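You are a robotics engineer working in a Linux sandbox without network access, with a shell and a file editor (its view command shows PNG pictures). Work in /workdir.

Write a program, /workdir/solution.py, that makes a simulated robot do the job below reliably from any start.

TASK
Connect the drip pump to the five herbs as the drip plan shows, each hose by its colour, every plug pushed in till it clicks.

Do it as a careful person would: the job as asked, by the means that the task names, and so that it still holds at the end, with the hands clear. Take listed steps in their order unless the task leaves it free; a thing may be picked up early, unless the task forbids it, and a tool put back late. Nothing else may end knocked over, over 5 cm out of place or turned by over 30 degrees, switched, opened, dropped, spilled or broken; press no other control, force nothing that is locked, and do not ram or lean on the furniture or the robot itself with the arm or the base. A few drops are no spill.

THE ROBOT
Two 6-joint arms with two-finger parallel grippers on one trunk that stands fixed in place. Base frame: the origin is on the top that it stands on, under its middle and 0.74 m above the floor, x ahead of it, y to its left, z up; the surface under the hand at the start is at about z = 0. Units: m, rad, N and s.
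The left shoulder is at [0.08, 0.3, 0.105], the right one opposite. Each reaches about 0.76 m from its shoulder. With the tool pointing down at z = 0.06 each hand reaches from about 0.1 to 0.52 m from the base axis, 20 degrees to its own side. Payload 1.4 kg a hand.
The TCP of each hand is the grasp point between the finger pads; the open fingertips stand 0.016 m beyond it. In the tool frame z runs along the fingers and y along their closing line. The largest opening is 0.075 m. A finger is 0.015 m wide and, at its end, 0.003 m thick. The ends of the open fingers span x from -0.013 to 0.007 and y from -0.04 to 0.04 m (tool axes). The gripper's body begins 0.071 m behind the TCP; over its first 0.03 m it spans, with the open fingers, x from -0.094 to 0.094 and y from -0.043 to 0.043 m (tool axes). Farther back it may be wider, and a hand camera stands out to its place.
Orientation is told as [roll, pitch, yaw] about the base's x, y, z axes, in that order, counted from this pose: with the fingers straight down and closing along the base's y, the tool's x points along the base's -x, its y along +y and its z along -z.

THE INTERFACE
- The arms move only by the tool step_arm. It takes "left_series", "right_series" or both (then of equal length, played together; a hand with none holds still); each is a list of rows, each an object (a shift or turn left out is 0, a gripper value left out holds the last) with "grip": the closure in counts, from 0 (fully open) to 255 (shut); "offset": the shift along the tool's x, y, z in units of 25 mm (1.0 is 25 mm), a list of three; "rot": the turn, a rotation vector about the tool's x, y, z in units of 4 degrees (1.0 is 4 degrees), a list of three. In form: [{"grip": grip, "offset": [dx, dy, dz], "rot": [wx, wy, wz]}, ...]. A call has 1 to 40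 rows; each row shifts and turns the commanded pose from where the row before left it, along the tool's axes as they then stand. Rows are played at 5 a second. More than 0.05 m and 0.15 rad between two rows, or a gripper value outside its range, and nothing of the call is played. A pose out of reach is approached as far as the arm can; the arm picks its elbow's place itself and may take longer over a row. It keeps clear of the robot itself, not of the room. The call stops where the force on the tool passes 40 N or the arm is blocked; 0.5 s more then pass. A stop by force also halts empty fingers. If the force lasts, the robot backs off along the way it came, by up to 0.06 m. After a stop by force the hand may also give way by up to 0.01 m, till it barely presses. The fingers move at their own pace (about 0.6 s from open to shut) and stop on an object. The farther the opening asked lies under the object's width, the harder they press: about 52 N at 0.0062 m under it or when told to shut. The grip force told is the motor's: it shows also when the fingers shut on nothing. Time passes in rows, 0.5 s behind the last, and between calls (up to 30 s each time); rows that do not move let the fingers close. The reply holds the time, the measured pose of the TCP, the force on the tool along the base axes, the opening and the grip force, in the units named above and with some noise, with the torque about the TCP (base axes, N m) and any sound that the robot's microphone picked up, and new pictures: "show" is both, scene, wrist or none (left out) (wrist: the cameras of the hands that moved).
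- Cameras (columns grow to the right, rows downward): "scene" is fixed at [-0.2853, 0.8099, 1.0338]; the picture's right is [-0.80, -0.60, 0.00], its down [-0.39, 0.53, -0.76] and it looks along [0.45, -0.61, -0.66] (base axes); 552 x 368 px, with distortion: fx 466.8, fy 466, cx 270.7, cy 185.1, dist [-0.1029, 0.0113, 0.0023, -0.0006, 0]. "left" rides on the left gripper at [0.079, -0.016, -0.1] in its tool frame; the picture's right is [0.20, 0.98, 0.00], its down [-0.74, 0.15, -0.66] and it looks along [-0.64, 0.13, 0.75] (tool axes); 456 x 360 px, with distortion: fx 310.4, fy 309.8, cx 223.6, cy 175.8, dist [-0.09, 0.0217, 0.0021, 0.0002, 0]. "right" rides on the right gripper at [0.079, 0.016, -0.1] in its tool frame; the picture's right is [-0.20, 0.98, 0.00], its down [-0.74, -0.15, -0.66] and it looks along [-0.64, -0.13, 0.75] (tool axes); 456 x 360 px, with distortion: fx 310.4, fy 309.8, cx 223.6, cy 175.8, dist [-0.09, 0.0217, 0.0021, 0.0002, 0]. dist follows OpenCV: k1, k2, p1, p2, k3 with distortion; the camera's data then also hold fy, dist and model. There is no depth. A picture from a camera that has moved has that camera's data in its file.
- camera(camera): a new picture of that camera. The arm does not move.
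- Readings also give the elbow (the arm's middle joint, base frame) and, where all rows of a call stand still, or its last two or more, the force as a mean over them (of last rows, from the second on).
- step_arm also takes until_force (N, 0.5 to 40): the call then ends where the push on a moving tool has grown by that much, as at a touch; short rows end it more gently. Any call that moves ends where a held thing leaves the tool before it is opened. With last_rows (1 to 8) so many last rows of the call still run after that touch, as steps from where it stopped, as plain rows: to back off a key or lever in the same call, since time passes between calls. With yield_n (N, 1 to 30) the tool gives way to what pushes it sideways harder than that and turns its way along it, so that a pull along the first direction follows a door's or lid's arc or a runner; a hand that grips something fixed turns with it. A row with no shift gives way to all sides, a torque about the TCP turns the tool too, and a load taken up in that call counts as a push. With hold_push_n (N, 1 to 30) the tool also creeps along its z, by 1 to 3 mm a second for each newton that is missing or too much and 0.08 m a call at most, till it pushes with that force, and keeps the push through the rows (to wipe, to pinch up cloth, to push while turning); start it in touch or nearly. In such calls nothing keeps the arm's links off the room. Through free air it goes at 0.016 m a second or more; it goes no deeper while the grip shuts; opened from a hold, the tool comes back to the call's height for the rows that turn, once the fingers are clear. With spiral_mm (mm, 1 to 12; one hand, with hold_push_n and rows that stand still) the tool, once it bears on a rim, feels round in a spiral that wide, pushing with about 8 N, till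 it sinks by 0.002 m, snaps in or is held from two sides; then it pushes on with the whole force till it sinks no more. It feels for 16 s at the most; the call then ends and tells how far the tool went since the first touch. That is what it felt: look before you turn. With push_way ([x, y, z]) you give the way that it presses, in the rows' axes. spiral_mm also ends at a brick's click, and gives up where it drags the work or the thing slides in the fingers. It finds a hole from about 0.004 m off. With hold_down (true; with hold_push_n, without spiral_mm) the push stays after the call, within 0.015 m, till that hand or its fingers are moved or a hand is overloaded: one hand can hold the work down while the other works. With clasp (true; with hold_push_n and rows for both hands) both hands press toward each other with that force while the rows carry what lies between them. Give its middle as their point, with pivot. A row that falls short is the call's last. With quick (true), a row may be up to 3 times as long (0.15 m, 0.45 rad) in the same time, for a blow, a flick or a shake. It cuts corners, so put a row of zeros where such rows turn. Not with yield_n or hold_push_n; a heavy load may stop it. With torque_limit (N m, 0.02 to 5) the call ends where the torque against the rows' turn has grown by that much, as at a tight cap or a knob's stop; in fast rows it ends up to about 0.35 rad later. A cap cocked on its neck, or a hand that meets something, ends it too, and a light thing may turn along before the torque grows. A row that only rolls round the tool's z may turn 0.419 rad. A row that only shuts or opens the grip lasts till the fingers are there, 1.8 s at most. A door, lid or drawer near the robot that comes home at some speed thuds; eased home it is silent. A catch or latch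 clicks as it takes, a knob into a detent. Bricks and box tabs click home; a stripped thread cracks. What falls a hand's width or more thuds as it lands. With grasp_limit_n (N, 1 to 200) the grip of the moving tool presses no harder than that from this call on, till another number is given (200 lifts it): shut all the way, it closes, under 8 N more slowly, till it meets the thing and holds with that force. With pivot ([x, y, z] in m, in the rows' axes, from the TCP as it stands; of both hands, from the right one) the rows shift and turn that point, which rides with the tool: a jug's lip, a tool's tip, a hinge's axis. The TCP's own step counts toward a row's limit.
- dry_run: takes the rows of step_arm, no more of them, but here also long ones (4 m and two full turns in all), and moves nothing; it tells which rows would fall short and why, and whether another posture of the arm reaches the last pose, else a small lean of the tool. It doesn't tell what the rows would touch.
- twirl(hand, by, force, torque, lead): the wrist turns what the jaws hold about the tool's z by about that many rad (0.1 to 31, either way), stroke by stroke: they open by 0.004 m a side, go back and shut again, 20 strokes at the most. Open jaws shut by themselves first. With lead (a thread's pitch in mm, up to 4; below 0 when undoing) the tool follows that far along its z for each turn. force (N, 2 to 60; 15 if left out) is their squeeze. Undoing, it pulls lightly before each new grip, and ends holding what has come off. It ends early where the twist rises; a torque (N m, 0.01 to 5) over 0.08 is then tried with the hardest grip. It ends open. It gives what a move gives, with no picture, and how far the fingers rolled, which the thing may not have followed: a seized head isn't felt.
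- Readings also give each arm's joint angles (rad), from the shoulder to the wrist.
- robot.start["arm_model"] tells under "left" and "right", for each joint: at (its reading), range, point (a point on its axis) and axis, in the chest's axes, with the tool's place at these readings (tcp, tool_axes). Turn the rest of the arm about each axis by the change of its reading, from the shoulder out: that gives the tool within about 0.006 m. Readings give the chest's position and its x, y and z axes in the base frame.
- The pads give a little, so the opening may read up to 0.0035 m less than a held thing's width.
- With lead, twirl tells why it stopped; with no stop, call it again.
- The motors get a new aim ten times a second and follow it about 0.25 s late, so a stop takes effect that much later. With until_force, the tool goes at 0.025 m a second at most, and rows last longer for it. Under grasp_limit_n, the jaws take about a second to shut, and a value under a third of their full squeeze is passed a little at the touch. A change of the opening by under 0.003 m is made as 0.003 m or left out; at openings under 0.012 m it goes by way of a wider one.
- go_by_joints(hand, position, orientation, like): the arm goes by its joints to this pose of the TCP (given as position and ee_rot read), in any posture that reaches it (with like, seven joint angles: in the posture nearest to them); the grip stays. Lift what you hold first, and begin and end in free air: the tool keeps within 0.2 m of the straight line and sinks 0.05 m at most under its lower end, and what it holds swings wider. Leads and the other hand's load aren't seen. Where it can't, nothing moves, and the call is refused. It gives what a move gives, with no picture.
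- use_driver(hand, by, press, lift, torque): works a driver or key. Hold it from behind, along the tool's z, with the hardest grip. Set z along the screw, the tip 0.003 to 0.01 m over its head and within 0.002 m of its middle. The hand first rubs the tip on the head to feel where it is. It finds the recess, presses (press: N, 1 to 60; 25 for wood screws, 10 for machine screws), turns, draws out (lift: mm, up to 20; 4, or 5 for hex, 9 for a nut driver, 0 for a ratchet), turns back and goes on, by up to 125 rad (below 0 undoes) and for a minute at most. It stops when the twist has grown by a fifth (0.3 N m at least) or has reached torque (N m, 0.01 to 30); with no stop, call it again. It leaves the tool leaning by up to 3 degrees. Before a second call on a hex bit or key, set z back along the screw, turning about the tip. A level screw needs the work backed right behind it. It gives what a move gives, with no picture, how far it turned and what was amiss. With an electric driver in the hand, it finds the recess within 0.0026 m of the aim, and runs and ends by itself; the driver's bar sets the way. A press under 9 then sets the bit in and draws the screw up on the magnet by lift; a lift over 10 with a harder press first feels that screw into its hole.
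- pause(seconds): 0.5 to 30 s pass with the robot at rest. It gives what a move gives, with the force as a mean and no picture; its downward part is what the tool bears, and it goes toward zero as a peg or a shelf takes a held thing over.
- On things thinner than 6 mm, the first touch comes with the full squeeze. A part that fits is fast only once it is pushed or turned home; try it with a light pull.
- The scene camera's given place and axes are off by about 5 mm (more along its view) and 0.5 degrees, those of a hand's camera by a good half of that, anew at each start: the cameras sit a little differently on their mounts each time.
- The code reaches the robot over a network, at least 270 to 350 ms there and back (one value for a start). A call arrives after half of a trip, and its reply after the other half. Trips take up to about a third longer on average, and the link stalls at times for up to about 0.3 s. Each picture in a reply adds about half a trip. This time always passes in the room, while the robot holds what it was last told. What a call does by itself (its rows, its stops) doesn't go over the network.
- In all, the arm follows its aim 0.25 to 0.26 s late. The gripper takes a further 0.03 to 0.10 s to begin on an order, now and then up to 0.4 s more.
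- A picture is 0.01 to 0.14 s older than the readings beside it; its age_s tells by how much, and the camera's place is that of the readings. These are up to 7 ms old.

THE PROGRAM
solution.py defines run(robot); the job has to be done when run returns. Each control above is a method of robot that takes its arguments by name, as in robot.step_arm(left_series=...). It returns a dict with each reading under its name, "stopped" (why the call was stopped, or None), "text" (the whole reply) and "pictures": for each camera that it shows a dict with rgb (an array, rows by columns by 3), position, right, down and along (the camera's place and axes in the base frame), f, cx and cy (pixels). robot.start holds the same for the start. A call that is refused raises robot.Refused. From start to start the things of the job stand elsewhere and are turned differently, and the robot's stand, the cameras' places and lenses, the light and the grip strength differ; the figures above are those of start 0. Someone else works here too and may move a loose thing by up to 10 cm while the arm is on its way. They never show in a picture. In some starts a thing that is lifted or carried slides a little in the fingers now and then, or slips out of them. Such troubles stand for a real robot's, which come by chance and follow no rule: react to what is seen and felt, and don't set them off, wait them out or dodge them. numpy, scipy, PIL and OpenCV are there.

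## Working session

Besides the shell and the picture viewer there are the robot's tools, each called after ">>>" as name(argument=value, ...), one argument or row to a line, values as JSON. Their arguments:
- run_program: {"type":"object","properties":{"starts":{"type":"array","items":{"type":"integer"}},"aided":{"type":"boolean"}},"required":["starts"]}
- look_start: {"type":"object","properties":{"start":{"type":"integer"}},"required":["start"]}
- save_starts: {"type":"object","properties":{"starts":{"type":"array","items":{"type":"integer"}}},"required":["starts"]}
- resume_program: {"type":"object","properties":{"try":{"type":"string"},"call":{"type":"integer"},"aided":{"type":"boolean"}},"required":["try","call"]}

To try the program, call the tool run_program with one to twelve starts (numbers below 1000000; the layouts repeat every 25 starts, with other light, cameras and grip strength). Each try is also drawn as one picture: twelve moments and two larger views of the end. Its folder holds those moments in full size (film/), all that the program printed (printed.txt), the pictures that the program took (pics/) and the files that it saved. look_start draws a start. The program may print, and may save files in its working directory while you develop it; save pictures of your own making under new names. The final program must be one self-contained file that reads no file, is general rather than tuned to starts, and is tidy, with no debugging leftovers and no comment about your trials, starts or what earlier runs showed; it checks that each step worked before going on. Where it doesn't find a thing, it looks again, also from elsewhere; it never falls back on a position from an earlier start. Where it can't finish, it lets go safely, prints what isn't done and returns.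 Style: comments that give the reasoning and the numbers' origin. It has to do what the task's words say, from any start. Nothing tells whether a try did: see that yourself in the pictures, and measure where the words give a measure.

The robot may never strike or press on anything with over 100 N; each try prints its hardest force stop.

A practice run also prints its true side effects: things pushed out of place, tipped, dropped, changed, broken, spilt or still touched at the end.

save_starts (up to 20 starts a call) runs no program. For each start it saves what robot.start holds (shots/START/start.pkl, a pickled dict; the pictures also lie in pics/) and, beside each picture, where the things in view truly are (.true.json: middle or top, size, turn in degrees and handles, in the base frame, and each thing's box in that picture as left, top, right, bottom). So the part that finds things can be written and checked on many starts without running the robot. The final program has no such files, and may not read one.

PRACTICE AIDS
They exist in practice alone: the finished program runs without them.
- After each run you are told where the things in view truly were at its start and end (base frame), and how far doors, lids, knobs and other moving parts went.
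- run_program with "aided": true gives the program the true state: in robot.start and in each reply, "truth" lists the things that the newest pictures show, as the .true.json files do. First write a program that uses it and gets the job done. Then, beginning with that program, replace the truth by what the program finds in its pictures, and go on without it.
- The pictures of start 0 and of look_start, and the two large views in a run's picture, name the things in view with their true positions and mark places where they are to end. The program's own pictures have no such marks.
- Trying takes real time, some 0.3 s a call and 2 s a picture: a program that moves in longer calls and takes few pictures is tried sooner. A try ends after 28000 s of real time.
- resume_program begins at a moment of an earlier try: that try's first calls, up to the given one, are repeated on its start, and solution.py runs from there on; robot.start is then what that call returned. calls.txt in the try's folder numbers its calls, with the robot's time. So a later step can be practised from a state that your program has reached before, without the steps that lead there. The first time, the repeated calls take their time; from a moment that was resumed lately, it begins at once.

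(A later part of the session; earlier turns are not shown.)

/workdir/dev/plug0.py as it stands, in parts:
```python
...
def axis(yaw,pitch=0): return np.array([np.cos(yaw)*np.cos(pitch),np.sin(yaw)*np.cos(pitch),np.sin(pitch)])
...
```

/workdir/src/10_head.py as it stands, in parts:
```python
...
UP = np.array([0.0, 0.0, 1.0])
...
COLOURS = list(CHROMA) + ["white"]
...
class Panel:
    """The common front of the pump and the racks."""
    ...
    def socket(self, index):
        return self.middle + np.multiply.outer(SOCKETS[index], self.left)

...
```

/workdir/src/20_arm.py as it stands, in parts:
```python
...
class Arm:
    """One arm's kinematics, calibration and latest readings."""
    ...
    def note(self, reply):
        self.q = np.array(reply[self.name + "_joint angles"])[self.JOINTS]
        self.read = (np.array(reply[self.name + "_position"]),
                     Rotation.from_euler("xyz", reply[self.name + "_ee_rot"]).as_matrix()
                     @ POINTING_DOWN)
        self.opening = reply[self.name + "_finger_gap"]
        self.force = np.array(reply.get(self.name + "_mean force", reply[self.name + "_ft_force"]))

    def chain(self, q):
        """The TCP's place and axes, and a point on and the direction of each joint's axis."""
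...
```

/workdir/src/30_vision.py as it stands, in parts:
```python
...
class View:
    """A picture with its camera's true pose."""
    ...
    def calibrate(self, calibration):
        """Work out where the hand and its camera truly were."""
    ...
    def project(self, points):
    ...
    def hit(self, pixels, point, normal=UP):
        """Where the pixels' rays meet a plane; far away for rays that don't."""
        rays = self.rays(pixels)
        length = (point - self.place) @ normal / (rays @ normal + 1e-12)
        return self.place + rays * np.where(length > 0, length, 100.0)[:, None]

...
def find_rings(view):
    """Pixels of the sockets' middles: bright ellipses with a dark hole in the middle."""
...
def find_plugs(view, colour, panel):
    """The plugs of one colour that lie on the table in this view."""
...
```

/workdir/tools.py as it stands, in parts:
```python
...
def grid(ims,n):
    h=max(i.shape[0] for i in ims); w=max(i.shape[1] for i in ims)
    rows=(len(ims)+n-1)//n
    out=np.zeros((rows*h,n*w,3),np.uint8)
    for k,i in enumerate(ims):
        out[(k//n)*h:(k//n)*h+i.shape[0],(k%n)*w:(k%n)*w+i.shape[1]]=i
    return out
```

```bash
cd /workdir && cat src/50_motion.py dev/t_survey.py dev/t1.py tools.py
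```

```text
# ---------------------------------------------------------------------------- motion

OPEN, SHUT = 0, 255


def grip_for(opening):
    return int(round(255 * (1 - opening / 0.075)))


class Rig:
    """Moves the arms through true poses, clear of the table and the panel, and takes pictures."""

    def __init__(self, robot):
        self.robot = robot
        self.arms = [Arm(robot.start, name) for name in ("left", "right")]
        self.panel = Panel(0.41, 0.0, 0.0)      # a cautious bound until it has been seen
        self.reply = robot.start
        self.log = []  #DBG

    def other(self, arm):
        return self.arms[1 - self.arms.index(arm)]

    def take(self, reply):
        self.reply = reply
        for arm in self.arms:
            arm.note(reply)
        self.log.append(dict(reply, aims=[a.aim for a in self.arms], cals=[a.calibration.copy() for a in self.arms], tabs=[a.table_colour for a in self.arms], panel=(*self.panel.middle[:2], self.panel.yaw), tag=getattr(self, "tag", "")))  #DBG
        return reply

    @staticmethod
    def rows(start, poses, step):
        """Rows that lead from a commanded pose through read poses, in steps of at most step."""
        rows = []
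        place, axes = start
        for goal, goal_axes in poses:
            rotation = turn_vector(axes.T @ goal_axes)
            count = int(max(np.linalg.norm(goal - place) / step, np.linalg.norm(rotation) / 0.14)) + 1
            for _ in range(count):
                rows.append({"offset": (axes.T @ (goal - place) / count / 0.025).tolist(),
                             "rot": (rotation / count / np.radians(4)).tolist()})
                axes = axes @ turn(rotation / count)
            place = goal
        return rows

    def play(self, arm, poses, grip=None, rest=0, look=False, step=0.045, **options):
        """Command read poses; rest adds rows that stand still. Returns a View if look is set."""
        rows = self.rows(arm.aim, poses, step) + [{} for _ in range(rest)] or [{}]
        if grip is not None:
            rows[0]["grip"] = grip
        if poses:
            arm.aim = poses[-1]
        while rows:
            now, rows = rows[:40], rows[40:]
            reply = self.take(self.robot.step_arm(**{arm.name + "_series": now}, **options,
                                                  show="wrist" if look and not rows else "none"))
            if reply["stopped"]:
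                print("   stopped:", reply["stopped"])  #DBG
                arm.aim = arm.read
                break
        return self.look(arm) if look else None

    def look(self, arm):
        if arm.name not in self.reply["pictures"]:
            picture = self.robot.camera(camera=arm.name)["pictures"][arm.name]
            self.reply = dict(self.reply, pictures={arm.name: picture})
            self.take(self.reply)  #DBG
        return View(self.reply["pictures"][arm.name], arm)

    def clearance(self, arm, q, opening=0.03):
        """The hand's least distances from the panel and the arms' feet, and from the table."""
        points = arm.outline(q, opening)
        feet = min(np.maximum(np.linalg.norm(points[:, :2] - a.points[0, :2], axis=1) - 0.06,
                              points[:, 2] - 0.16).min() for a in self.arms)
        return min(self.panel.clearance(points).min(), feet), points[:, 2].min()

    def line(self, arm, q, place, axes, spacing=0.02):
        """Joint readings along a straight line from posture q to a true pose."""
        start, start_axes = arm.true_pose(q)
        rotation = turn_vector(axes @ start_axes.T)
        count = int(max(np.linalg.norm(place - start) / spacing, np.linalg.norm(rotation) / 0.13)) + 1
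        path = []
        for share in np.arange(1, count + 1) / count:
            q, _ = arm.solve(start + share * (place - start), turn(share * rotation) @ start_axes, q)
            path.append(q)
        return path

    def follow(self, arm, path, **options):
        return self.play(arm, [arm.chain(q)[:2] for q in path], **options)

    def slide(self, arm, place, axes, **options):
        """A straight move to a true pose."""
        return self.follow(arm, self.line(arm, arm.q, place, axes, spacing=0.04), **options)

    def sweep(self, arm, start, goal, straight):
        """Postures from start to goal, by the joints; with straight, the TCP keeps to a line."""
        ends = arm.true_pose(start)[0], arm.true_pose(goal)[0]
        count = int(max(np.abs(goal - start).max() / 0.12, np.linalg.norm(ends[1] - ends[0]) / 0.04)) + 1
        path = []
        for share in np.arange(1, count + 1) / count:
            q = start + share * (goal - start)
            if straight:
                q, _ = arm.solve(ends[0] + share * (ends[1] - ends[0]), arm.true_pose(q)[1], q)
            path.append(q)
        return path

    def raised(self, arm, q, height):
        """The posture near q with the hand at least that high, and well back from the panel."""
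        place, axes = arm.true_pose(q)
        points = arm.outline(q, 0.03)
        shift = (max(0.0, height - points[:, 2].min()) * UP
                 - max(0.0, 0.035 - self.panel.clearance(points).min()) * self.panel.inward)
        return arm.solve(place + shift, axes, q)[0]

    def route(self, arm, goal, height=0.07):
        """A path to a posture: up and back from the panel, across at that height, then down."""
        first, last = self.raised(arm, arm.q, height), self.raised(arm, goal, height)
        middle = arm.reach(np.array([0.26, 0.2 * arm.side, 0.15]), hand_axes(0, np.radians(25)))[0]
        for stops, straight in (([], True), ([], False), ([middle], False)):
            stops = [first] + stops + [last]
            across = [q for a, b in zip(stops, stops[1:]) for q in self.sweep(arm, a, b, straight)]
            room = np.array([self.clearance(arm, q) for q in across])
            if room[:, 0].min() > 0.012 and room[:, 1].min() > height - 0.02:
                break
        path = self.sweep(arm, arm.q, first, True) + across + self.sweep(arm, last, goal, True)
        return [q for before, q in zip([arm.q] + path, path) if np.abs(q - before).max() > 1e-3] or [goal]

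    def travel(self, arm, goal, height=0.07, **options):
        view = self.follow(arm, self.route(arm, goal, height), **options)
        if np.linalg.norm(arm.read[0] - arm.aim[0]) > 0.015:
            print("   travel fell short", arm.name, np.round(arm.read[0] - arm.aim[0], 3), self.reply["text"][-150:])  #DBG
        return view


SURVEY = [(0.20, 0.30, 0.15, 10, 15), (0.32, 0.30, 0.08, 0, 40), (0.26, 0.20, 0.13, -35, 15),
          (0.17, 0.12, 0.19, -65, 20), (0.26, -0.04, 0.08, -60, 38), (0.26, 0.0, 0.14, -5, 20),
          (0.32, 0.04, 0.08, 0, 40), (0.22, 0.04, 0.14, 45, 12), (0.27, 0.27, 0.10, 55, 30)]

def survey(rig):
    for arm in rig.arms:
        rig.slide(arm, np.array([0.27, 0.28 * arm.side, 0.16]), hand_axes(0, np.radians(12)))
    def park(arm):
        rig.travel(arm, arm.reach(np.array([0.2, 0.45 * arm.side, 0.16]), hand_axes(0.7 * arm.side, 0.45))[0])
    park(rig.arms[1])
    views = []
    for arm in rig.arms:
        q = arm.reach(np.array([0.2, 0.2 * arm.side, 0.12]), hand_axes(-0.9 * arm.side, 0.1))[0]
        q2 = arm.reach(np.array([0.2, 0.3 * arm.side, 0.1]), hand_axes(-0.5 * arm.side, 0.0))[0]
        q3 = arm.reach(np.array([0.22, 0.36 * arm.side, 0.08]), hand_axes(0.3 * arm.side, 0.0))[0]
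        mine = [rig.travel(arm, x, rest=2, look=True, grip=OPEN) for x in (q, q2, q3)]
        tips = [find_fingertips(v) for v in mine]
        shifts = [mount_shift(v, t) for v, t in zip(mine, tips) if t is not None]
        print(arm.name, 'shift', np.round(np.array(shifts) * 1000, 1).tolist())
        arm.prior[12:15] = arm.calibration[12:15] = np.median(shifts, axis=0)
        for x, y, z, yaw, tilt in SURVEY:
            q, miss = arm.reach(np.array([x, y * arm.side, z]), hand_axes(np.radians(yaw) * arm.side, np.radians(tilt)))
            if miss > 0.002: print('miss', x, y, z, miss)
            mine.append(rig.travel(arm, q, rest=2, look=True, grip=SHUT))
        arm.table_colour = np.median([c for c in (v.table_colour() for v in mine) if c is not None], axis=0)
        views += mine
        q, miss = arm.reach(np.array([0.22, 0.04 * arm.side, 0.3]), hand_axes(0, np.radians(75)))
        rig.tag = 'plan'
        rig.travel(arm, q, rest=1, look=True)
        rig.tag = ''
        park(arm)
    adj = Adjustment(rig.arms, views, rig.panel)
    print('fit', adj.run(), 'panel', adj.panel.middle, adj.panel.yaw)
    rig.panel = adj.panel
    rig.take(rig.robot.step_arm(left_series=[{}], show='scene'))
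    return adj

def run(robot):
    rig = Rig(robot)
    try:
        adj = survey(rig)
    finally:
        pickle.dump((robot.start, rig.log), open('log.pkl', 'wb'))
import cv2, numpy as np, pickle, json, glob
def up(img,s,interp=cv2.INTER_CUBIC): return cv2.resize(img,None,fx=s,fy=s,interpolation=interp)
def grid(ims,n):
    h=max(i.shape[0] for i in ims); w=max(i.shape[1] for i in ims)
    rows=(len(ims)+n-1)//n
    out=np.zeros((rows*h,n*w,3),np.uint8)
    for k,i in enumerate(ims):
        out[(k//n)*h:(k//n)*h+i.shape[0],(k%n)*w:(k%n)*w+i.shape[1]]=i
    return out
```

>>> run_program(
  starts=[0,3,14],
  aided=true,
)

```text
start 0: the program ran to its end; ended at 111 s after 32 calls; force stops 0; side effects: none; picture: runs/007_start0/film.png
truly, at the start (base frame, m): blue hose middle [0.397, -0.14, 0.004]; blue plug middle [0.401, -0.375, 0.008], turned 39.0 degrees; yellow hose middle [0.17, 0.051, 0.004]; yellow plug middle [0.205, 0.283, 0.008], turned 23.0 degrees; yellow plug middle [0.136, -0.181, 0.008], turned 41.0 degrees; red hose middle [0.372, -0.038, 0.004]; red plug middle [0.364, 0.196, 0.008], turned 111.0 degrees; red plug middle [0.381, -0.272, 0.008], turned 20.0 degrees; white hose middle [0.224, -0.104, 0.004]; white plug middle [0.238, 0.13, 0.008], turned 12.0 degrees; white plug middle [0.211, -0.339, 0.008], turned 6.0 degrees; green hose middle [0.32, -0.032, 0.004]; green plug middle [0.305, 0.202, 0.008], turned 11.0 degrees; green plug middle [0.333, -0.267, 0.008], turned 15.0 degrees
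truly, at the end (base frame, m): blue hose middle [0.397, -0.14, 0.004]; blue plug middle [0.401, -0.375, 0.008], turned 39.0 degrees; yellow hose middle [0.17, 0.051, 0.004]; yellow plug middle [0.205, 0.283, 0.008], turned 23.0 degrees; yellow plug middle [0.136, -0.181, 0.008], turned 41.0 degrees; red hose middle [0.372, -0.038, 0.004]; red plug middle [0.381, -0.272, 0.008], turned 20.0 degrees; white hose middle [0.224, -0.104, 0.004]; white plug middle [0.238, 0.13, 0.008], turned 12.0 degrees; white plug middle [0.211, -0.339, 0.008], turned 6.0 degrees; green hose middle [0.32, -0.032, 0.004]; green plug middle [0.305, 0.202, 0.008], turned 11.0 degrees; green plug middle [0.333, -0.267, 0.008], turned 15.0 degrees
left shift [[-0.6, -2.3, -0.3], [-0.9, -2.7, 0.6], [-1.0, -3.1, 0.6]]
right shift [[-3.7, -1.7, 5.1], [0.6, -3.1, -1.4], [0.4, -3.0, -1.7]]
fit [np.float64(0.3067658344533726), np.float64(0.2548211397431217)] panel [ 0.4184052  -0.00534564  0.048     ] -0.006395208938894362

start 3: the program ran to its end; ended at 110 s after 32 calls; force stops 0; side effects: none; picture: runs/007_start3/film.png
truly, at the start (base frame, m): blue hose middle [0.289, 0.034, 0.004]; blue plug middle [0.293, 0.268, 0.008], turned 60.0 degrees; blue plug middle [0.286, -0.201, 0.008], turned 47.0 degrees; yellow hose middle [0.181, 0.044, 0.004]; yellow plug middle [0.225, 0.275, 0.008], turned 21.0 degrees; yellow plug middle [0.139, -0.187, 0.008], turned 39.0 degrees; red hose middle [0.348, 0.067, 0.006]; red plug middle [0.381, 0.297, 0.008], turned 125.0 degrees; red plug middle [0.265, -0.148, 0.008], turned -124.0 degrees; white hose middle [0.21, -0.152, 0.004]; white plug middle [0.226, 0.082, 0.008], turned 11.0 degrees; white plug middle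 [0.194, -0.386, 0.008], turned 5.0 degrees; green hose middle [0.338, -0.1, 0.004]; green plug middle [0.374, -0.332, 0.008], turned 45.0 degrees
truly, at the end (base frame, m): blue hose middle [0.289, 0.034, 0.004]; blue plug middle [0.293, 0.268, 0.008], turned 60.0 degrees; yellow hose middle [0.181, 0.044, 0.004]; yellow plug middle [0.225, 0.275, 0.008], turned 21.0 degrees; yellow plug middle [0.139, -0.187, 0.008], turned 39.0 degrees; red hose middle [0.348, 0.067, 0.006]; white hose middle [0.21, -0.152, 0.004]; white plug middle [0.226, 0.082, 0.008], turned 11.0 degrees; white plug middle [0.194, -0.386, 0.008], turned 5.0 degrees; green hose middle [0.338, -0.1, 0.004]; green plug middle [0.326, 0.133, 0.008], turned 22.0 degrees
left shift [[2.9, 3.6, 2.8], [3.0, 3.7, 3.3], [2.5, 3.9, 2.8]]
right shift [[-0.7, -2.3, -1.4], [-1.4, -2.6, -1.5], [-1.4, -2.6, -1.6]]
fit [np.float64(0.3090868607666408), np.float64(0.288650534780551)] panel [ 0.42372554 -0.04915677  0.048     ] -0.00041661823960151354

start 14: the program ran to its end; ended at 108 s after 32 calls; force stops 0; side effects: none; picture: runs/007_start14/film.png
truly, at the start (base frame, m): blue hose middle [0.294, -0.106, 0.006]; blue plug middle [0.365, -0.327, 0.008], turned 19.0 degrees; yellow hose middle [0.151, -0.083, 0.004]; yellow plug middle [0.138, 0.151, 0.008], turned 61.0 degrees; yellow plug middle [0.166, -0.317, 0.008], turned 148.0 degrees; red hose middle [0.384, 0.026, 0.023]; red plug middle [0.367, 0.25, 0.008], turned 20.0 degrees; red plug middle [0.468, -0.138, 0.123], turned 112.0 degrees; white hose middle [0.203, -0.004, 0.004]; white plug middle [0.252, 0.225, 0.008], turned 8.0 degrees; white plug middle [0.14, -0.23, 0.008], turned -110.0 degrees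; green hose middle [0.349, -0.066, 0.006]; green plug middle [0.388, 0.165, 0.008], turned -7.0 degrees; green plug middle [0.277, -0.289, 0.008], turned 157.0 degrees
truly, at the end (base frame, m): blue hose middle [0.294, -0.106, 0.006]; blue plug middle [0.268, 0.125, 0.01], turned -129.0 degrees; blue plug middle [0.365, -0.327, 0.008], turned 19.0 degrees; yellow hose middle [0.151, -0.083, 0.004]; yellow plug middle [0.166, -0.317, 0.008], turned 148.0 degrees; red hose middle [0.384, 0.026, 0.023]; red plug middle [0.468, -0.138, 0.123], turned 112.0 degrees; white hose middle [0.203, -0.004, 0.004]; white plug middle [0.252, 0.225, 0.008], turned 8.0 degrees; white plug middle [0.14, -0.23, 0.008], turned -110.0 degrees; green hose middle [0.349, -0.066, 0.006]; green plug middle [0.277, -0.289, 0.008], turned 157.0 degrees
left shift [[-0.1, -0.0, 1.6], [0.4, -0.1, 1.9], [-0.0, -0.4, 2.0]]
right shift [[1.0, -2.1, 3.0], [0.4, -2.7, 3.5]]
fit [np.float64(0.27631524184130285), np.float64(0.27211626477425455)] panel [0.41776212 0.00243357 0.048     ] 0.003179519779052018
```

```bash
cd /workdir && cat > dev/replay.py <<'EOF'
import os
os.environ['OMP_NUM_THREADS']='1'
import glob, pickle, numpy as np, cv2
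exec(''.join(open(f).read() for f in sorted(glob.glob('/workdir/src/[1-9]*.py'))))
from tools import up, grid
def load(run):
    start, log = pickle.load(open(f'/workdir/runs/{run}/log.pkl','rb'))
    return start, log
def view_of(start, r, name, cal=None, tab=None):
    arm = Arm(start, name); k = 0 if name=='left' else 1
    arm.note(r); arm.calibration = r['cals'][k] if cal is None else cal[k]
    arm.table_colour = r['tabs'][k] if tab is None else tab[k]
    return View(r['pictures'][name], arm)
def save(name, img): cv2.imwrite('/workdir/tmp/'+name+'.png', np.ascontiguousarray(img[...,::-1]))
EOF
cat > tmp/a.py <<'EOF'
exec(open('dev/replay.py').read())
for run in ['007_start0','007_start3','007_start14']:
    start, log = load(run)
    cal, tab = log[-1]['cals'], log[-1]['tabs']
    panel = Panel(*log[-1]['panel'])
    truth = {}
    for r in [start]+log:
        for t in r.get('truth', []):
            if 'plug' in t['name']: truth[(t['name'], t['middle'][1]>0 if 'middle' in t else 0)] = t
    print(run, [ (k[0], np.round(t['middle'],3).tolist()) for k,t in truth.items()][:1], list(truth.values())[0])
    for c in cal: print(np.round(np.degrees(c[:6]),1), np.round(c[6:9]*1000,1), np.round(np.degrees(c[9:12]),2), np.round(c[12:15]*1000,1), np.round(np.degrees(c[15:]),2))
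    ims=[]
    res={}
    for r in log:
        for name in r['pictures']:
            if name=='scene': continue
            v = view_of(start, r, name, cal, tab)
            ims.append(v.rgb)
            for c in COLOURS:
                for p in find_plugs(v, c, panel):
                    T=[t for k,t in truth.items() if k[0].startswith(c)]
                    d=min([p.place+0.0035*p.axis-np.array(t['middle']) for t in T], key=np.linalg.norm)
                    res.setdefault((c,p.place[1]>0),[]).append((name[0],*np.round(d[:2]*1000,1),round(np.degrees(p.yaw)),round(p.range,2),int(p.whole)))
    for k in sorted(res): print(k, ' '.join('%s(%.1f,%.1f,%d,%.2f,%d)'%x for x in res[k]))
    save('sv_'+run, cv2.resize(grid([i[::-1,::-1] for i in ims],7),None,fx=0.55,fy=0.55,interpolation=cv2.INTER_AREA))
EOF
python tmp/a.py
```

```text
Traceback (most recent call last):
  File "/workdir/tmp/a.py", line 10, in <module>
    print(run, [ (k[0], np.round(t['middle'],3).tolist()) for k,t in truth.items()][:1], list(truth.values())[0])
                                 ~^^^^^^^^^^
KeyError: 'middle'
```

```bash
cd /workdir && python -c "
import pickle
s,l=pickle.load(open('runs/007_start0/log.pkl','rb'))
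print(s['truth'][:3]); print(l[5].keys()); print(l[5]['text'])"
```

```text
[{'name': 'blue hose', 'centre': [0.397, -0.14, 0.004], 'corners': [[0.401, -0.353, 0.008], [0.393, 0.073, 0.008], [0.393, 0.073, 0.008], [0.401, -0.353, 0.008]], 'top_z': 0.008}, {'name': 'blue plug', 'centre': [0.401, -0.375, 0.008], 'size': [0.016, 0.016, 0.047], 'yaw': 39.0, 'tilt': 90, 'foot_top_z': [0.0, 0.016]}, {'name': 'yellow hose', 'centre': [0.17, 0.051, 0.004], 'corners': [[0.201, 0.262, 0.008], [0.201, 0.262, 0.008], [0.139, -0.16, 0.008], [0.139, -0.16, 0.008]], 'top_z': 0.008}]
dict_keys(['stopped', 'text', 'time', 'left_position', 'left_ee_rot', 'left_ft_force', 'left_mean force', 'left_ft_torque', 'left_finger_gap', 'left_grasp_force', 'left_joint angles', 'left_elbow', 'right_position', 'right_ee_rot', 'right_ft_force', 'right_mean force', 'right_ft_torque', 'right_finger_gap', 'right_grasp_force', 'right_joint angles', 'right_elbow', "left joints allow a turn about the tool's z of", 'chest position', 'chest axes', 'truth', 'pictures', 'aims', 'cals', 'tabs', 'panel', 'tag'])
time: 14.6
left_position: [0.2206, 0.3615, 0.0811]
left_ee_rot: [0.003, -0.005, 0.288]
left_ft_force: [-0.8, -0.6, 0.5]
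left_mean force: [-0.45, -0.68, 1.14]
left_ft_torque: [0.0, 0.02, -0.05]
left_finger_gap: 0.075
left_grasp_force: 0.2
left_joint angles: [-0.347, -0.208, 0.0, 2.185, 1.157, 1.574, -0.059]
left_elbow: [0.028, 0.288, 0.3631]
right_position: [0.2015, -0.4493, 0.1612]
right_ee_rot: [-0.002, -0.447, -0.705]
right_ft_force: [0.8, 0.1, 0.0]
right_mean force: [1.0, 0.87, 0.17]
right_ft_torque: [0.03, 0.03, -0.07]
right_finger_gap: 0.0742
right_grasp_force: 0.0
right_joint angles: [-0.829, -0.487, 0.0, 2.063, 1.121, 1.518, -0.112]
right_elbow: [-0.0099, -0.2229, 0.3379]
left joints allow a turn about the tool's z of: [2.094, -2.269]
chest position: [0.0001, -0.0002, 0.1051]
chest axes: [[1.0, 0.0, 0.0], [0.0, 1.0, 0.0], [0.0, 0.0, 1.0]]
```

```bash
cd /workdir && sed -i "s/'middle'/'centre'/g; /print(run, \[/d" tmp/a.py && python tmp/a.py
```

```text
[-0.5  0.9  0.3  2.1 -2.8  3.6] [2.6 2.6 3.5] [0.46 4.11 0.29] [ 0.4 -3.1  0.4] [ 0.14 -0.53  0.07]
[-0.3  0.9 -0.1  2.5  0.9 -0. ] [-2.6 -2.6  1.5] [0.32 3.79 0.33] [ 0.8 -2.4 -1.6] [-0.13 -0.58 -0.21]
('blue', np.False_) l(-18.4,3.6,-88,0.49,1) r(-17.5,-6.4,-91,0.31,1) r(-18.1,-4.7,-90,0.24,1) r(-17.0,-2.3,-89,0.31,1)
('blue', np.True_) l(-14.4,-5.2,92,0.37,1) l(-13.4,-4.4,91,0.34,1) l(-13.1,-3.8,91,0.40,1) l(-12.4,-4.8,90,0.32,1) l(-14.5,-5.3,91,0.22,1) l(-13.6,-5.9,90,0.32,1) r(-13.8,-7.9,88,0.48,1) r(-13.4,-6.3,88,0.45,1) r(-13.5,-6.7,89,0.48,1) r(-14.9,-6.7,89,0.27,1) r(-12.0,-5.5,90,0.32,1) r(-13.1,-5.1,89,0.25,0)
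('green', np.False_) l(-14.3,-0.5,-85,0.58,1) l(-16.3,-1.3,-84,0.37,1) r(-14.4,-4.6,-86,0.29,1) r(-16.3,-5.7,-87,0.29,1) r(-14.8,-5.6,-87,0.26,1) r(-15.0,-4.7,-87,0.32,1) r(-15.3,-5.3,-88,0.17,1) r(-15.4,-4.3,-87,0.26,1) r(-15.1,-3.7,-87,0.20,0)
('green', np.True_) l(-10.9,-5.5,93,0.28,1) l(-11.5,-4.2,94,0.29,1) l(-10.0,-4.8,93,0.30,1) l(-10.3,-5.0,94,0.25,1) l(-10.2,-4.0,93,0.32,0) l(-11.2,-4.4,95,0.33,0) r(-10.6,-6.5,93,0.52,1) r(-11.2,-6.3,92,0.31,1)
('red', np.False_) l(-17.7,0.9,-84,0.40,1) r(-14.2,-5.6,-88,0.32,1) r(-16.4,-7.6,-88,0.32,1) r(-15.3,-5.9,-88,0.35,1) r(-16.4,-6.7,-90,0.21,1) r(-15.2,-5.2,-88,0.29,1) r(-15.5,-4.1,-88,0.24,1)
('red', np.True_) l(-13.4,-3.1,93,0.33,1) l(-11.6,-4.3,92,0.34,1) l(-11.9,-3.7,93,0.21,1) l(-11.8,-4.3,92,0.28,1) l(-11.6,-3.9,92,0.36,0) l(-11.7,-5.0,92,0.35,1) l(-13.0,-5.8,91,0.25,0) l(-11.8,-5.2,92,0.36,1) r(-12.7,-7.6,88,0.33,1) r(-10.3,-5.2,93,0.34,0)
('white', np.False_) r(-15.2,-4.7,-93,0.22,1) r(-14.8,-4.4,-94,0.19,1) r(-13.8,-5.1,-94,0.26,1) r(-14.8,-13.0,-89,0.43,1) r(-15.7,-6.6,-93,0.22,1)
('white', np.True_) l(-11.2,-5.9,87,0.27,1) l(-10.9,-6.3,88,0.30,1) l(-10.8,-5.6,87,0.24,1) l(-10.1,-4.5,87,0.30,1) l(-11.2,-2.0,87,0.26,0) l(-12.0,-1.6,87,0.28,1) r(-10.9,-0.2,87,0.45,1) r(-11.4,2.9,83,0.23,1)
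('yellow', np.False_) l(-10.3,0.4,79,0.47,1) r(-13.2,-1.7,-99,0.23,0) r(-13.8,-1.2,-98,0.25,0) r(-14.1,-6.4,-99,0.30,1)
('yellow', np.True_) l(-9.9,-3.9,81,0.22,0) l(-10.9,-3.8,82,0.22,1) l(-9.8,-3.8,82,0.19,0) l(-9.2,-2.9,81,0.24,0) l(-12.4,-9.0,-98,0.39,1) l(-11.4,-2.8,81,0.19,0) r(-11.5,-12.6,-98,0.56,1) r(-12.3,-13.4,-98,0.36,1)
[-0.4  0.8  0.3  1.1 -1.1 -0.3] [1.6 1.4 4.3] [0.36 3.38 0.32] [3.5 3.5 2.4] [-0.07 -0.41  0.05]
[-0.3  1.  -0.1  1.   0.2  4.3] [-1.6 -1.4  5. ] [0.54 4.23 0.28] [-1.1 -2.3 -2.1] [-0.19 -0.07 -0.06]
('blue', np.False_) l(-6.5,0.6,-84,0.30,1) r(-6.2,0.7,-92,0.27,1) r(-8.2,0.9,-91,0.28,1) r(-6.8,0.2,-92,0.29,1) r(-6.9,0.7,-92,0.24,1) r(-8.3,3.6,-94,0.31,0) r(-7.3,1.0,-92,0.34,1)
('blue', np.True_) l(-6.8,0.6,88,0.26,1) l(-8.1,1.8,88,0.26,1) l(-6.9,1.0,89,0.23,1) l(-6.8,0.9,88,0.29,1) l(-6.6,1.8,89,0.23,1) l(-6.4,2.3,87,0.39,1) l(-6.9,1.0,88,0.19,0) r(-7.7,-1.8,87,0.56,1) r(-7.1,-0.9,84,0.36,1)
('green', np.False_) l(-10.7,9.1,-77,0.44,1) r(-9.0,-0.0,-80,0.35,1) r(-9.6,0.9,-79,0.21,1) r(-9.1,1.4,-80,0.30,0) r(-9.3,3.3,-80,0.26,1)
('green', np.True_) l(-7.8,0.1,88,0.31,1) l(-7.1,0.6,89,0.34,0) l(-6.8,1.1,88,0.28,1) l(-7.7,1.1,87,0.33,1) l(-6.6,1.5,87,0.29,1) l(-7.0,1.0,87,0.19,1) l(-7.2,0.5,87,0.31,1) r(-11.7,-2.3,-126,0.48,1) r(-7.3,0.5,87,0.26,1) r(-5.3,1.2,87,0.29,1)
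('red', np.False_) l(-6.5,-1.8,-122,0.47,1) l(-6.6,-3.0,-124,0.25,1) l(-4.6,-0.3,-124,0.27,0) r(-6.0,1.4,-125,0.28,1) r(-6.9,1.7,-125,0.25,1) r(-7.4,1.6,-126,0.30,0) r(-6.7,-0.1,-126,0.28,0) r(-7.8,0.3,-126,0.30,1)
('red', np.True_) l(-8.5,0.7,85,0.32,0) l(-10.2,2.6,83,0.32,1) l(-8.8,1.0,85,0.35,1) l(-9.7,1.4,86,0.21,1) l(-8.4,1.7,86,0.29,1) l(-9.0,-1.1,85,0.25,1) r(-9.6,-4.5,83,0.41,1)
('white', np.False_) r(-8.0,-1.4,-93,0.22,1) r(-8.1,-1.6,-94,0.19,1) r(-6.8,-2.1,-94,0.27,1) r(-8.2,-5.8,-92,0.48,1) r(-8.8,-3.7,-95,0.27,1)
('white', np.True_) l(-6.3,-3.7,89,0.30,1) l(-6.0,-1.9,87,0.27,1) l(-6.1,-1.2,87,0.30,1) l(-7.0,2.1,87,0.25,1) r(-11.2,80.4,161,0.46,1) r(-6.7,4.2,87,0.40,1) r(-6.5,4.7,82,0.18,0)
('yellow', np.False_) l(-4.6,4.4,78,0.47,1) r(-6.1,1.9,-101,0.22,0) r(-8.2,2.2,-100,0.24,1) r(-7.8,-0.6,-101,0.31,1)
('yellow', np.True_) l(-6.8,-0.0,79,0.23,1) l(-7.8,0.4,80,0.22,1) l(-6.9,-0.1,80,0.20,1) l(-6.6,0.3,79,0.25,1) l(-8.5,-5.0,-99,0.38,1) l(-7.5,0.8,80,0.17,0) r(-8.8,-9.0,-99,0.55,1) r(-9.0,-8.8,-99,0.35,1)
[-0.2  0.6  0.7  2.1 -0.1 -0.8] [1.  0.5 4.5] [0.42 1.99 0.29] [ 1.8 -0.6  1.9] [-0.21 -0.29  0.16]
[-0.1  1.2  0.   2.  -1.2 -0.7] [-1.  -0.5  4.1] [0.37 3.12 0.35] [ 0.7 -1.5  3. ] [ 0.27 -0.39 -0.31]
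('blue', np.False_) r(-12.9,1.8,-64,0.34,1) r(-13.9,2.0,-62,0.19,1) r(-13.3,2.7,-64,0.28,0) r(-13.1,2.9,-63,0.25,1)
('blue', np.True_) l(-11.7,0.8,87,0.28,1) l(-11.9,-0.4,88,0.26,1) l(-11.3,0.8,87,0.31,1) l(-11.0,4.0,88,0.26,1) l(-12.8,3.2,88,0.28,1) r(-10.9,4.3,87,0.45,1) r(-11.1,5.3,88,0.26,0)
('green', np.False_) l(-9.9,2.6,-105,0.58,1) l(-10.8,3.0,-106,0.38,1) r(-10.6,2.2,-109,0.25,1) r(-11.8,2.5,-109,0.25,1) r(-10.3,2.7,-109,0.22,1) r(-10.1,2.4,-108,0.28,1) r(-11.7,3.4,-109,0.23,0) r(-11.2,-1.6,-107,0.40,1) r(-11.3,1.5,-109,0.19,1)
('green', np.True_) l(-15.9,4.5,84,0.36,1) l(-14.1,3.2,83,0.37,1) l(-14.9,2.7,87,0.24,0) l(-15.0,2.4,83,0.37,1) l(-13.9,2.3,83,0.34,1) l(-15.4,0.4,82,0.25,1) l(-15.2,0.3,82,0.36,1) r(-15.7,-1.7,81,0.53,1) r(-15.1,0.5,81,0.50,1) r(-15.8,-0.7,82,0.31,1) r(-14.2,1.0,82,0.34,1)
('red', np.False_) l(-40.8,8.3,-54,0.54,1) l(-35.6,-4.7,-53,0.51,1) r(-53.9,71.7,112,0.25,1)
('red', np.True_) l(-15.1,2.8,87,0.31,1) l(-15.8,4.0,87,0.32,1) l(-14.6,2.7,89,0.29,0) l(-14.1,2.4,86,0.34,1) l(-15.4,2.7,88,0.20,1) l(-14.9,1.3,87,0.28,1) l(-14.6,1.8,87,0.22,1) r(-15.4,-1.9,83,0.37,1)
('white', np.False_) l(-10.4,-5.4,-107,0.52,1) r(-14.0,4.5,-108,0.22,0) r(-14.7,-6.4,-108,0.34,1)
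('white', np.True_) l(-13.4,1.8,80,0.24,1) l(-13.5,1.9,80,0.25,1) l(-13.1,-0.1,80,0.23,0) l(-11.9,1.9,80,0.27,1) l(-14.5,-1.5,79,0.22,0) l(-26.5,-35.0,-120,0.22,0) l(-15.0,4.9,79,0.34,1)
('yellow', np.False_) l(-4.8,-181.7,94,0.37,0) l(-10.2,11.7,95,0.59,1) r(-12.2,0.9,-85,0.20,1) r(-13.3,5.8,94,0.41,1) r(-12.3,-1.4,-87,0.21,0)
('yellow', np.True_) l(-13.7,-0.5,94,0.24,1) l(-15.7,2.9,94,0.28,1) r(-12.4,-1.6,-86,0.44,1)
```

```bash
cd /workdir && cat > tmp/b.py <<'EOF'
exec(open('dev/replay.py').read())
import sys
data=[]
for run in sys.argv[1:]:
    start, log = load(run)
    cal, tab = log[-1]['cals'], log[-1]['tabs']
    panel = Panel(*log[-1]['panel'])
    truth = {}
    for r in [start]+log:
        for t in r.get('truth', []):
            if 'plug' in t['name']: truth[(t['name'], t['centre'][1]>0)] = t
    obs=[]
    prev={}
    for r in log:
        for name in r['pictures']:
            if name=='scene' or r['tag']=='plan': continue
            v = view_of(start, r, name, cal, tab)
            P=[];U=[];N=[];UR=[]
            for c in COLOURS:
                for p in find_plugs(v, c, panel):
                    T=[t for k,t in truth.items() if k[0].startswith(c)]
                    t=min(T, key=lambda t:np.linalg.norm(p.place-t['centre']))
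                    if p.whole and p.barrel>.7 and p.range<.36 and np.linalg.norm(p.place-t['centre'])<.03 and p.axis[1]*t['centre'][1]>0:
                        P.append(np.array(t['centre'])-0.0035*p.axis); U.append(p.pixel)
            rings=find_rings(v)
            if len(rings):
                pts=v.hit(rings,panel.middle,panel.inward); off=np.linalg.norm(pts[:,None]-panel.socket(slice(None)),axis=2)
                n=off.min(1)<.005; N=off.argmin(1)[n]; UR=rings[n]
            v.rgb=None; v._shades=None
            obs.append((v,np.array(P).reshape(-1,3),np.array(U).reshape(-1,2),np.array(N,int),np.array(UR).reshape(-1,2)))
    data.append((run,panel,obs))
pickle.dump(data,open('tmp/badata.pkl','wb'))
EOF
python tmp/b.py 007_start0 007_start3 007_start14
cat > tmp/c.py <<'EOF'
exec(open('dev/replay.py').read())
data=pickle.load(open('tmp/badata.pkl','rb'))
def loads(arm,q):
    place, axes, points, d = arm.chain(q)
    m=np.array([1.0,0.9,0.45,0.4,0.6])
    c=np.array([(points[1]+points[2])/2,(points[2]+points[3])/2,(points[3] + points[4]) / 2, points[5], place + axes @ [-0.04, 0, -0.11]])
    out=[0]
    for j in range(1,6):
        out.append(np.cross(m[j-1:]@(c[j-1:]-points[j]),-9.8*UP)@d[j])
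    return np.array(out)
for _,_,obs in data:
    for o in obs: o[0].L=loads(o[0].arm,o[0].q)
print(np.round([o[0].L for o in data[0][2][:12]],2))
def run(feats, base=0.012):
    nf=len(feats)
    per=18*2+3
    spread=np.r_[np.radians([0.7,0.5,1.2,2.5,2.5,3.0]),base,base/2,base/2,[1e-6]*3,[0.003]*3,np.radians([0.3]*3)]
    S=np.r_[np.tile(np.r_[spread,spread,.1,.1,.1],len(data)),[0.1]*nf]
    x0=np.r_[np.concatenate([np.r_[np.zeros(36),.43,p.middle[1],0] for _,p,_ in data]),np.zeros(nf)]
    def res(x):
        out=[]
        for k,(_,_,obs) in enumerate(data):
            xx=x[per*k:per*(k+1)]; so=Panel(*xx[36:]).socket(slice(None))
            for v,P,U,N,UR in obs:
                c=xx[:18].copy() if v.arm.name=='left' else xx[18:36].copy()
                for (j,kind),w in zip(feats,x[len(x)-nf:]):
                    c[j]+=w*(v.L[j] if kind=='c' else np.tanh(v.L[j]/kind))
                key=c.tobytes()
                if getattr(v,'key',None)!=key: v.calibrate(c); v.key=key
                out.append((v.project(np.vstack([P,so[N]]))-np.vstack([U,UR])).ravel())
        return np.concatenate(out)
    f=least_squares(lambda x:np.r_[res(x)/0.6,(x-x0)/S],x0,x_scale=np.minimum(S,.01),loss='soft_l1',f_scale=2,max_nfev=12)
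    r=res(f.x)
    print(feats,'cost %.0f med %.2f rms %.2f'%(f.cost,np.median(abs(r)),r.std()),np.round(np.degrees(f.x[len(f.x)-nf:]),2),flush=True)
    return f.x
run([(3,'c'),(4,'c'),(3,.05)])
run([(3,'c'),(4,'c'),(3,.05),(4,.05)])
run([(3,'c'),(4,'c'),(3,.05),(4,.02),(5,.02),(5,'c')])
x=run([(1,'c'),(2,'c'),(3,'c'),(4,'c'),(3,.05),(4,.05),(5,.05),(5,'c')])
for k in range(len(data)):
    xx=x[39*k:39*k+39]
    for c in (xx[:18],xx[18:36]): print(np.round(np.degrees(c[:6]),1), np.round(c[6:9]*1000,1), np.round(c[12:15]*1000,1), np.round(np.degrees(c[15:]),2))
    print(xx[36:])
EOF
time python tmp/c.py
```

```text
[[ 0.    2.6   4.9   0.2   0.    0.  ]
 [ 0.    2.17  4.77  0.08 -0.01  0.  ]
 [ 0.    3.18  4.71  0.07 -0.    0.  ]
 [ 0.    0.97  4.96  0.42 -0.01 -0.  ]
 [ 0.    1.98  5.55  0.93 -0.   -0.  ]
 [ 0.    3.23  5.12  0.43  0.01  0.  ]
 [ 0.    2.52  5.02  0.54  0.01  0.  ]
 [ 0.    5.91  5.4   0.9   0.01 -0.  ]
 [ 0.    6.84  5.05  0.38 -0.11 -0.  ]
 [ 0.    5.85  5.18  0.65 -0.2  -0.  ]
 [ 0.    5.73  4.73  0.05 -0.08 -0.  ]
 [ 0.    2.64  4.95  0.27 -0.2  -0.  ]]
[(3, 'c'), (4, 'c'), (3, 0.05)] cost 1797 med 0.82 rms 1.83 [0.24 0.66 1.6 ]
[(3, 'c'), (4, 'c'), (3, 0.05), (4, 0.05)] cost 2467 med 1.01 rms 2.38 [0.56 0.16 1.73 0.68]
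[(3, 'c'), (4, 'c'), (3, 0.05), (4, 0.02), (5, 0.02), (5, 'c')] cost 2085 med 0.91 rms 2.06 [ 0.55  0.22  1.64  0.46 -0.02 -0.  ]
[(1, 'c'), (2, 'c'), (3, 'c'), (4, 'c'), (3, 0.05), (4, 0.05), (5, 0.05), (5, 'c')] cost 2273 med 0.74 rms 2.42 [ 0.08  0.13  0.01  0.58  1.6   0.4  -0.01 -0.  ]
[-0.9  0.2  0.2  0.9 -4.   4.3] [19.1  6.1  2.4] [-1.5 -4.2 -1.1] [ 0.69 -0.29 -1.06]
[ 0.1 -0.1  0.1  0.7  0.9 -0.1] [12.5  0.6  2. ] [-0.8 -1.  -1.7] [ 0.12 -0.16 -0.01]
[ 4.31977391e-01 -1.15812016e-04 -1.17747922e-03]
[-0.2 -0.1 -0.   0.  -1.  -0.2] [9.3 0.9 0.6] [1.4 3.4 0.2] [-0.06 -0.15 -0.01]
[-0.5 -0.1 -0.6 -0.1 -0.3  3.8] [ 9.1 -4.3  0.3] [-2.4  1.4 -0.9] [-0.17  0.02  0.97]
[ 0.4303686  -0.04953711 -0.000539  ]
[ 0.2 -0.2  0.5  0.8  0.1 -0.7] [14.8 -0.3  2.2] [-0.3 -0.5  0.2] [-0.05 -0.12  0.2 ]
[-0.2  0.1  0.2  0.4 -1.  -0.6] [11.  -1.2  0.8] [-1.6 -1.7  0.3] [ 0.14 -0.18 -0.14]
[ 4.30373978e-01 -3.02057422e-04 -1.84276327e-03]
real	0m24.795s
user	0m24.598s
sys	0m0.056s
```

```bash
cd /workdir && python - <<'EOF'
s=open('tmp/c.py').read()
s=s.replace("    f=least_squares(lambda x:np.r_[res(x)/0.6,(x-x0)/S],x0,x_scale=np.minimum(S,.01),loss='soft_l1',f_scale=2,max_nfev=12)",
"""    f=least_squares(lambda x:np.r_[res(x)/0.6,(x-x0)/S],x0,x_scale=np.minimum(S,.01),max_nfev=8)
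    f=least_squares(lambda x:np.r_[res(x)/0.6,(x-x0)/S],f.x,x_scale=np.minimum(S,.01),loss='soft_l1',f_scale=2,max_nfev=12)
    global R; R=res(f.x)""")
s+="""
i=0
for run_,_,obs in data:
    for v,P,U,N,UR in obs:
        n=2*(len(P)+len(N)); r=R[i:i+n].reshape(-1,2); i+=n
        if n: print(run_,v.arm.name,np.round(v.L[3:5],2),len(P),len(N),np.round(r.mean(0),1),np.round(r.std(0),1))
"""
open('tmp/c.py','w').write(s)
EOF
time python tmp/c.py | tail -n +13
```

```text
[(3, 'c'), (4, 'c'), (3, 0.05)] cost 506 med 0.41 rms 0.77 [0.39 3.34 0.61]
[(3, 'c'), (4, 'c'), (3, 0.05), (4, 0.05)] cost 455 med 0.37 rms 0.73 [0.28 1.05 1.06 0.49]
[(3, 'c'), (4, 'c'), (3, 0.05), (4, 0.02), (5, 0.02), (5, 'c')] cost 463 med 0.38 rms 0.74 [0.34 2.16 0.85 0.22 2.33 0.05]
[(1, 'c'), (2, 'c'), (3, 'c'), (4, 'c'), (3, 0.05), (4, 0.05), (5, 0.05), (5, 'c')] cost 414 med 0.39 rms 0.68 [ 0.06 -0.12  0.52  1.85  1.04  0.43  8.89  0.35]
[-0.6  0.2  0.9  1.7 -2.6  3.7] [13.9  5.9 -0.1] [-0.1 -4.   0.3] [ 0.15 -0.7   0.04]
[ 0.1  0.2  0.6  2.   1.  -0.2] [12.8  1.  -0.1] [ 0.2 -2.  -0.7] [-0.17 -0.64  0.04]
[4.31505880e-01 2.55043505e-05 3.75694311e-04]
[-0.1  0.2  1.1  0.5 -0.9 -0.3] [9.6 1.  3.3] [2.8 3.3 3.3] [ 0.01 -0.54 -0.08]
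[-0.2  0.1  0.9  0.3  0.3  4.4] [ 6.3 -2.3  0.7] [-2.4 -1.3 -3.3] [-0.15 -0.22  0.06]
[ 0.4307133  -0.05007534 -0.00197231]
[ 0.2 -0.1  1.7  1.4  0.1 -0.9] [15.5 -0.3  4.4] [ 0.8 -1.2  2.8] [-0.05 -0.46  0.02]
[-0.3  0.2  0.8  1.4 -1.  -0.9] [11.2 -1.5  0.7] [-0.6 -0.8  2.8] [ 0.15 -0.46  0.01]
[ 4.30857692e-01 -1.86822955e-04 -1.64519241e-03]
007_start0 left [0.2 0. ] 2 6 [ 1.1 -0.1] [0.3 0.2]
007_start0 left [ 0.08 -0.01] 4 2 [-0.1  0.4] [0.5 0.6]
007_start0 left [ 0.07 -0.  ] 0 1 [-0.5  0. ] [0. 0.]
007_start0 left [ 0.42 -0.01] 2 2 [ 0.1 -0.2] [0.5 0.3]
007_start0 left [ 0.93 -0.  ] 1 3 [-0.1 -0.1] [0.8 0.1]
007_start0 left [0.43 0.01] 4 7 [ 0.  -0.1] [0.4 0.6]
007_start0 left [0.54 0.01] 1 4 [-1.5 -0.2] [0.2 0.2]
007_start0 left [0.9  0.01] 0 3 [0.4 0.5] [0.3 0.1]
007_start0 left [ 0.38 -0.11] 2 7 [-0.4 -0. ] [0.5 0.4]
007_start0 left [ 0.65 -0.2 ] 1 6 [-0.2 -0. ] [0.4 0.5]
007_start0 left [ 0.05 -0.08] 2 3 [0.3 0. ] [0.3 0.9]
007_start0 left [ 0.27 -0.2 ] 0 2 [0.2 0.1] [0.1 0.1]
007_start0 right [0.2  0.01] 2 5 [-0.2 -0.4] [0.4 0.1]
007_start0 right [ 0.07 -0.01] 3 1 [0.5 0.6] [0.7 0.6]
007_start0 right [ 0.07 -0.  ] 3 0 [0.7 0.1] [0.8 0.6]
007_start0 right [ 0.42 -0.01] 3 2 [-0.3 -0. ] [0.3 0.6]
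007_start0 right [ 0.93 -0.  ] 3 2 [0.  0.2] [0.8 0.6]
007_start0 right [0.44 0.01] 2 7 [-0.3  0. ] [0.3 0.3]
007_start0 right [0.54 0.02] 0 5 [ 0.7 -0.2] [0.  0.1]
007_start0 right [0.9 0. ] 4 4 [-0.2 -0.1] [1.  1.6]
007_start0 right [ 0.38 -0.11] 1 5 [0.5 0.1] [0.2 0.4]
007_start0 right [ 0.64 -0.2 ] 0 6 [ 0.2 -0.3] [0.2 0.2]
007_start0 right [ 0.05 -0.08] 1 3 [-0.5  0.3] [0.2 0.8]
007_start0 right [ 0.28 -0.2 ] 3 1 [-0.1 -0.2] [0.4 1.3]
007_start3 left [0.2 0. ] 3 7 [ 1.  -0.2] [0.4 0.3]
007_start3 left [ 0.07 -0.01] 3 2 [-0.1  1. ] [0.5 0.5]
007_start3 left [ 0.08 -0.  ] 2 0 [-0.  -0.3] [0.8 0. ]
007_start3 left [ 0.43 -0.01] 3 2 [ 0.4 -0.1] [0.3 0.4]
007_start3 left [ 0.93 -0.  ] 1 2 [-0.4  0.5] [0.7 0.5]
007_start3 left [0.43 0.01] 4 8 [-0.7 -0.3] [0.5 0.7]
007_start3 left [0.55 0.01] 2 6 [-0.5 -0.1] [0.1 0.6]
007_start3 left [0.89 0.  ] 2 4 [0.9 0.2] [0.6 0.5]
007_start3 left [ 0.38 -0.1 ] 1 5 [-0.4 -0.1] [0.1 0.2]
007_start3 left [ 0.64 -0.2 ] 1 6 [-0.1 -0.1] [0.2 0.2]
007_start3 left [ 0.05 -0.08] 2 2 [0.3 0.1] [0.7 0.9]
007_start3 left [ 0.28 -0.2 ] 1 1 [0.5 0.7] [0.4 0.5]
007_start3 right [0.19 0.01] 2 5 [ 0.2 -0.4] [0.1 0.3]
007_start3 right [ 0.08 -0.  ] 2 3 [-0.5  0.8] [0.4 0.5]
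007_start3 right [ 0.07 -0.  ] 1 0 [ 1.2 -1.2] [0. 0.]
007_start3 right [ 0.42 -0.01] 3 1 [ 0.4 -0.5] [0.3 0.8]
007_start3 right [ 0.93 -0.  ] 1 1 [-0.8  1.1] [0.3 1.2]
007_start3 right [0.43 0.01] 2 6 [-0.4 -0.2] [0.2 0.2]
007_start3 right [0.54 0.01] 0 5 [0.4 0.2] [0.1 0.2]
007_start3 right [0.9 0. ] 2 2 [-0.3  0.1] [0.3 0.3]
007_start3 right [ 0.38 -0.11] 1 5 [ 0.5 -0.3] [0.2 0.6]
007_start3 right [ 0.64 -0.2 ] 0 5 [0.1 0.2] [0.3 0.4]
007_start3 right [ 0.05 -0.08] 3 3 [-0.2  0.4] [0.3 0.3]
007_start3 right [ 0.28 -0.2 ] 2 1 [0.1 0.1] [0.3 1.6]
007_start14 left [0.2 0. ] 4 6 [0.2 0.4] [0.6 0.5]
007_start14 left [ 0.08 -0.01] 3 1 [-0.4  1. ] [0.2 0.6]
007_start14 left [ 0.06 -0.  ] 0 1 [-0.3 -0.1] [0. 0.]
007_start14 left [ 0.42 -0.01] 2 2 [-0.  -1.1] [0.2 0.9]
007_start14 left [ 0.93 -0.  ] 1 3 [-0.  -0.3] [0.2 0.4]
007_start14 left [0.43 0.01] 2 6 [0.7 0. ] [0.4 0.3]
007_start14 left [0.54 0.01] 1 5 [-0.8 -0.3] [0.2 0.2]
007_start14 left [0.89 0.01] 0 3 [-0.4 -0.1] [0.2 0.1]
007_start14 left [ 0.38 -0.1 ] 2 5 [-0.3 -0.3] [0.5 0.6]
007_start14 left [ 0.64 -0.2 ] 1 5 [0.8 0.5] [0.4 0.5]
007_start14 left [ 0.05 -0.08] 4 3 [-0.1  0. ] [0.8 0.7]
007_start14 left [ 0.27 -0.2 ] 1 2 [-0.4  0.1] [0.1 0.3]
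007_start14 right [0.19 0.01] 1 6 [-0.3 -0.4] [0.1 0.4]
007_start14 right [ 0.08 -0.01] 2 3 [0.1 0.6] [0.6 0.3]
007_start14 right [ 0.06 -0.  ] 1 0 [-0.5 -1.3] [0. 0.]
007_start14 right [ 0.43 -0.01] 2 2 [-0.  -0.2] [0.6 0.6]
007_start14 right [ 0.93 -0.  ] 1 2 [0.7 0.6] [0.2 1.1]
007_start14 right [0.43 0.01] 0 7 [-0.7  0.1] [0.2 0.1]
007_start14 right [0.54 0.01] 0 5 [ 1.3 -0.1] [0.  0.1]
007_start14 right [0.89 0.  ] 1 4 [-0.4  0.1] [1.3 0.4]
007_start14 right [ 0.38 -0.11] 1 5 [-0.1  0.3] [0.4 0.3]
007_start14 right [ 0.64 -0.2 ] 0 6 [ 0.2 -0.3] [0.4 0.5]
007_start14 right [ 0.04 -0.08] 1 3 [ 0.1 -0.4] [1.1 1. ]
007_start14 right [ 0.28 -0.2 ] 2 1 [0.1 0.1] [0.7 0.5]
real	0m28.003s
user	0m27.702s
sys	0m0.077s
```

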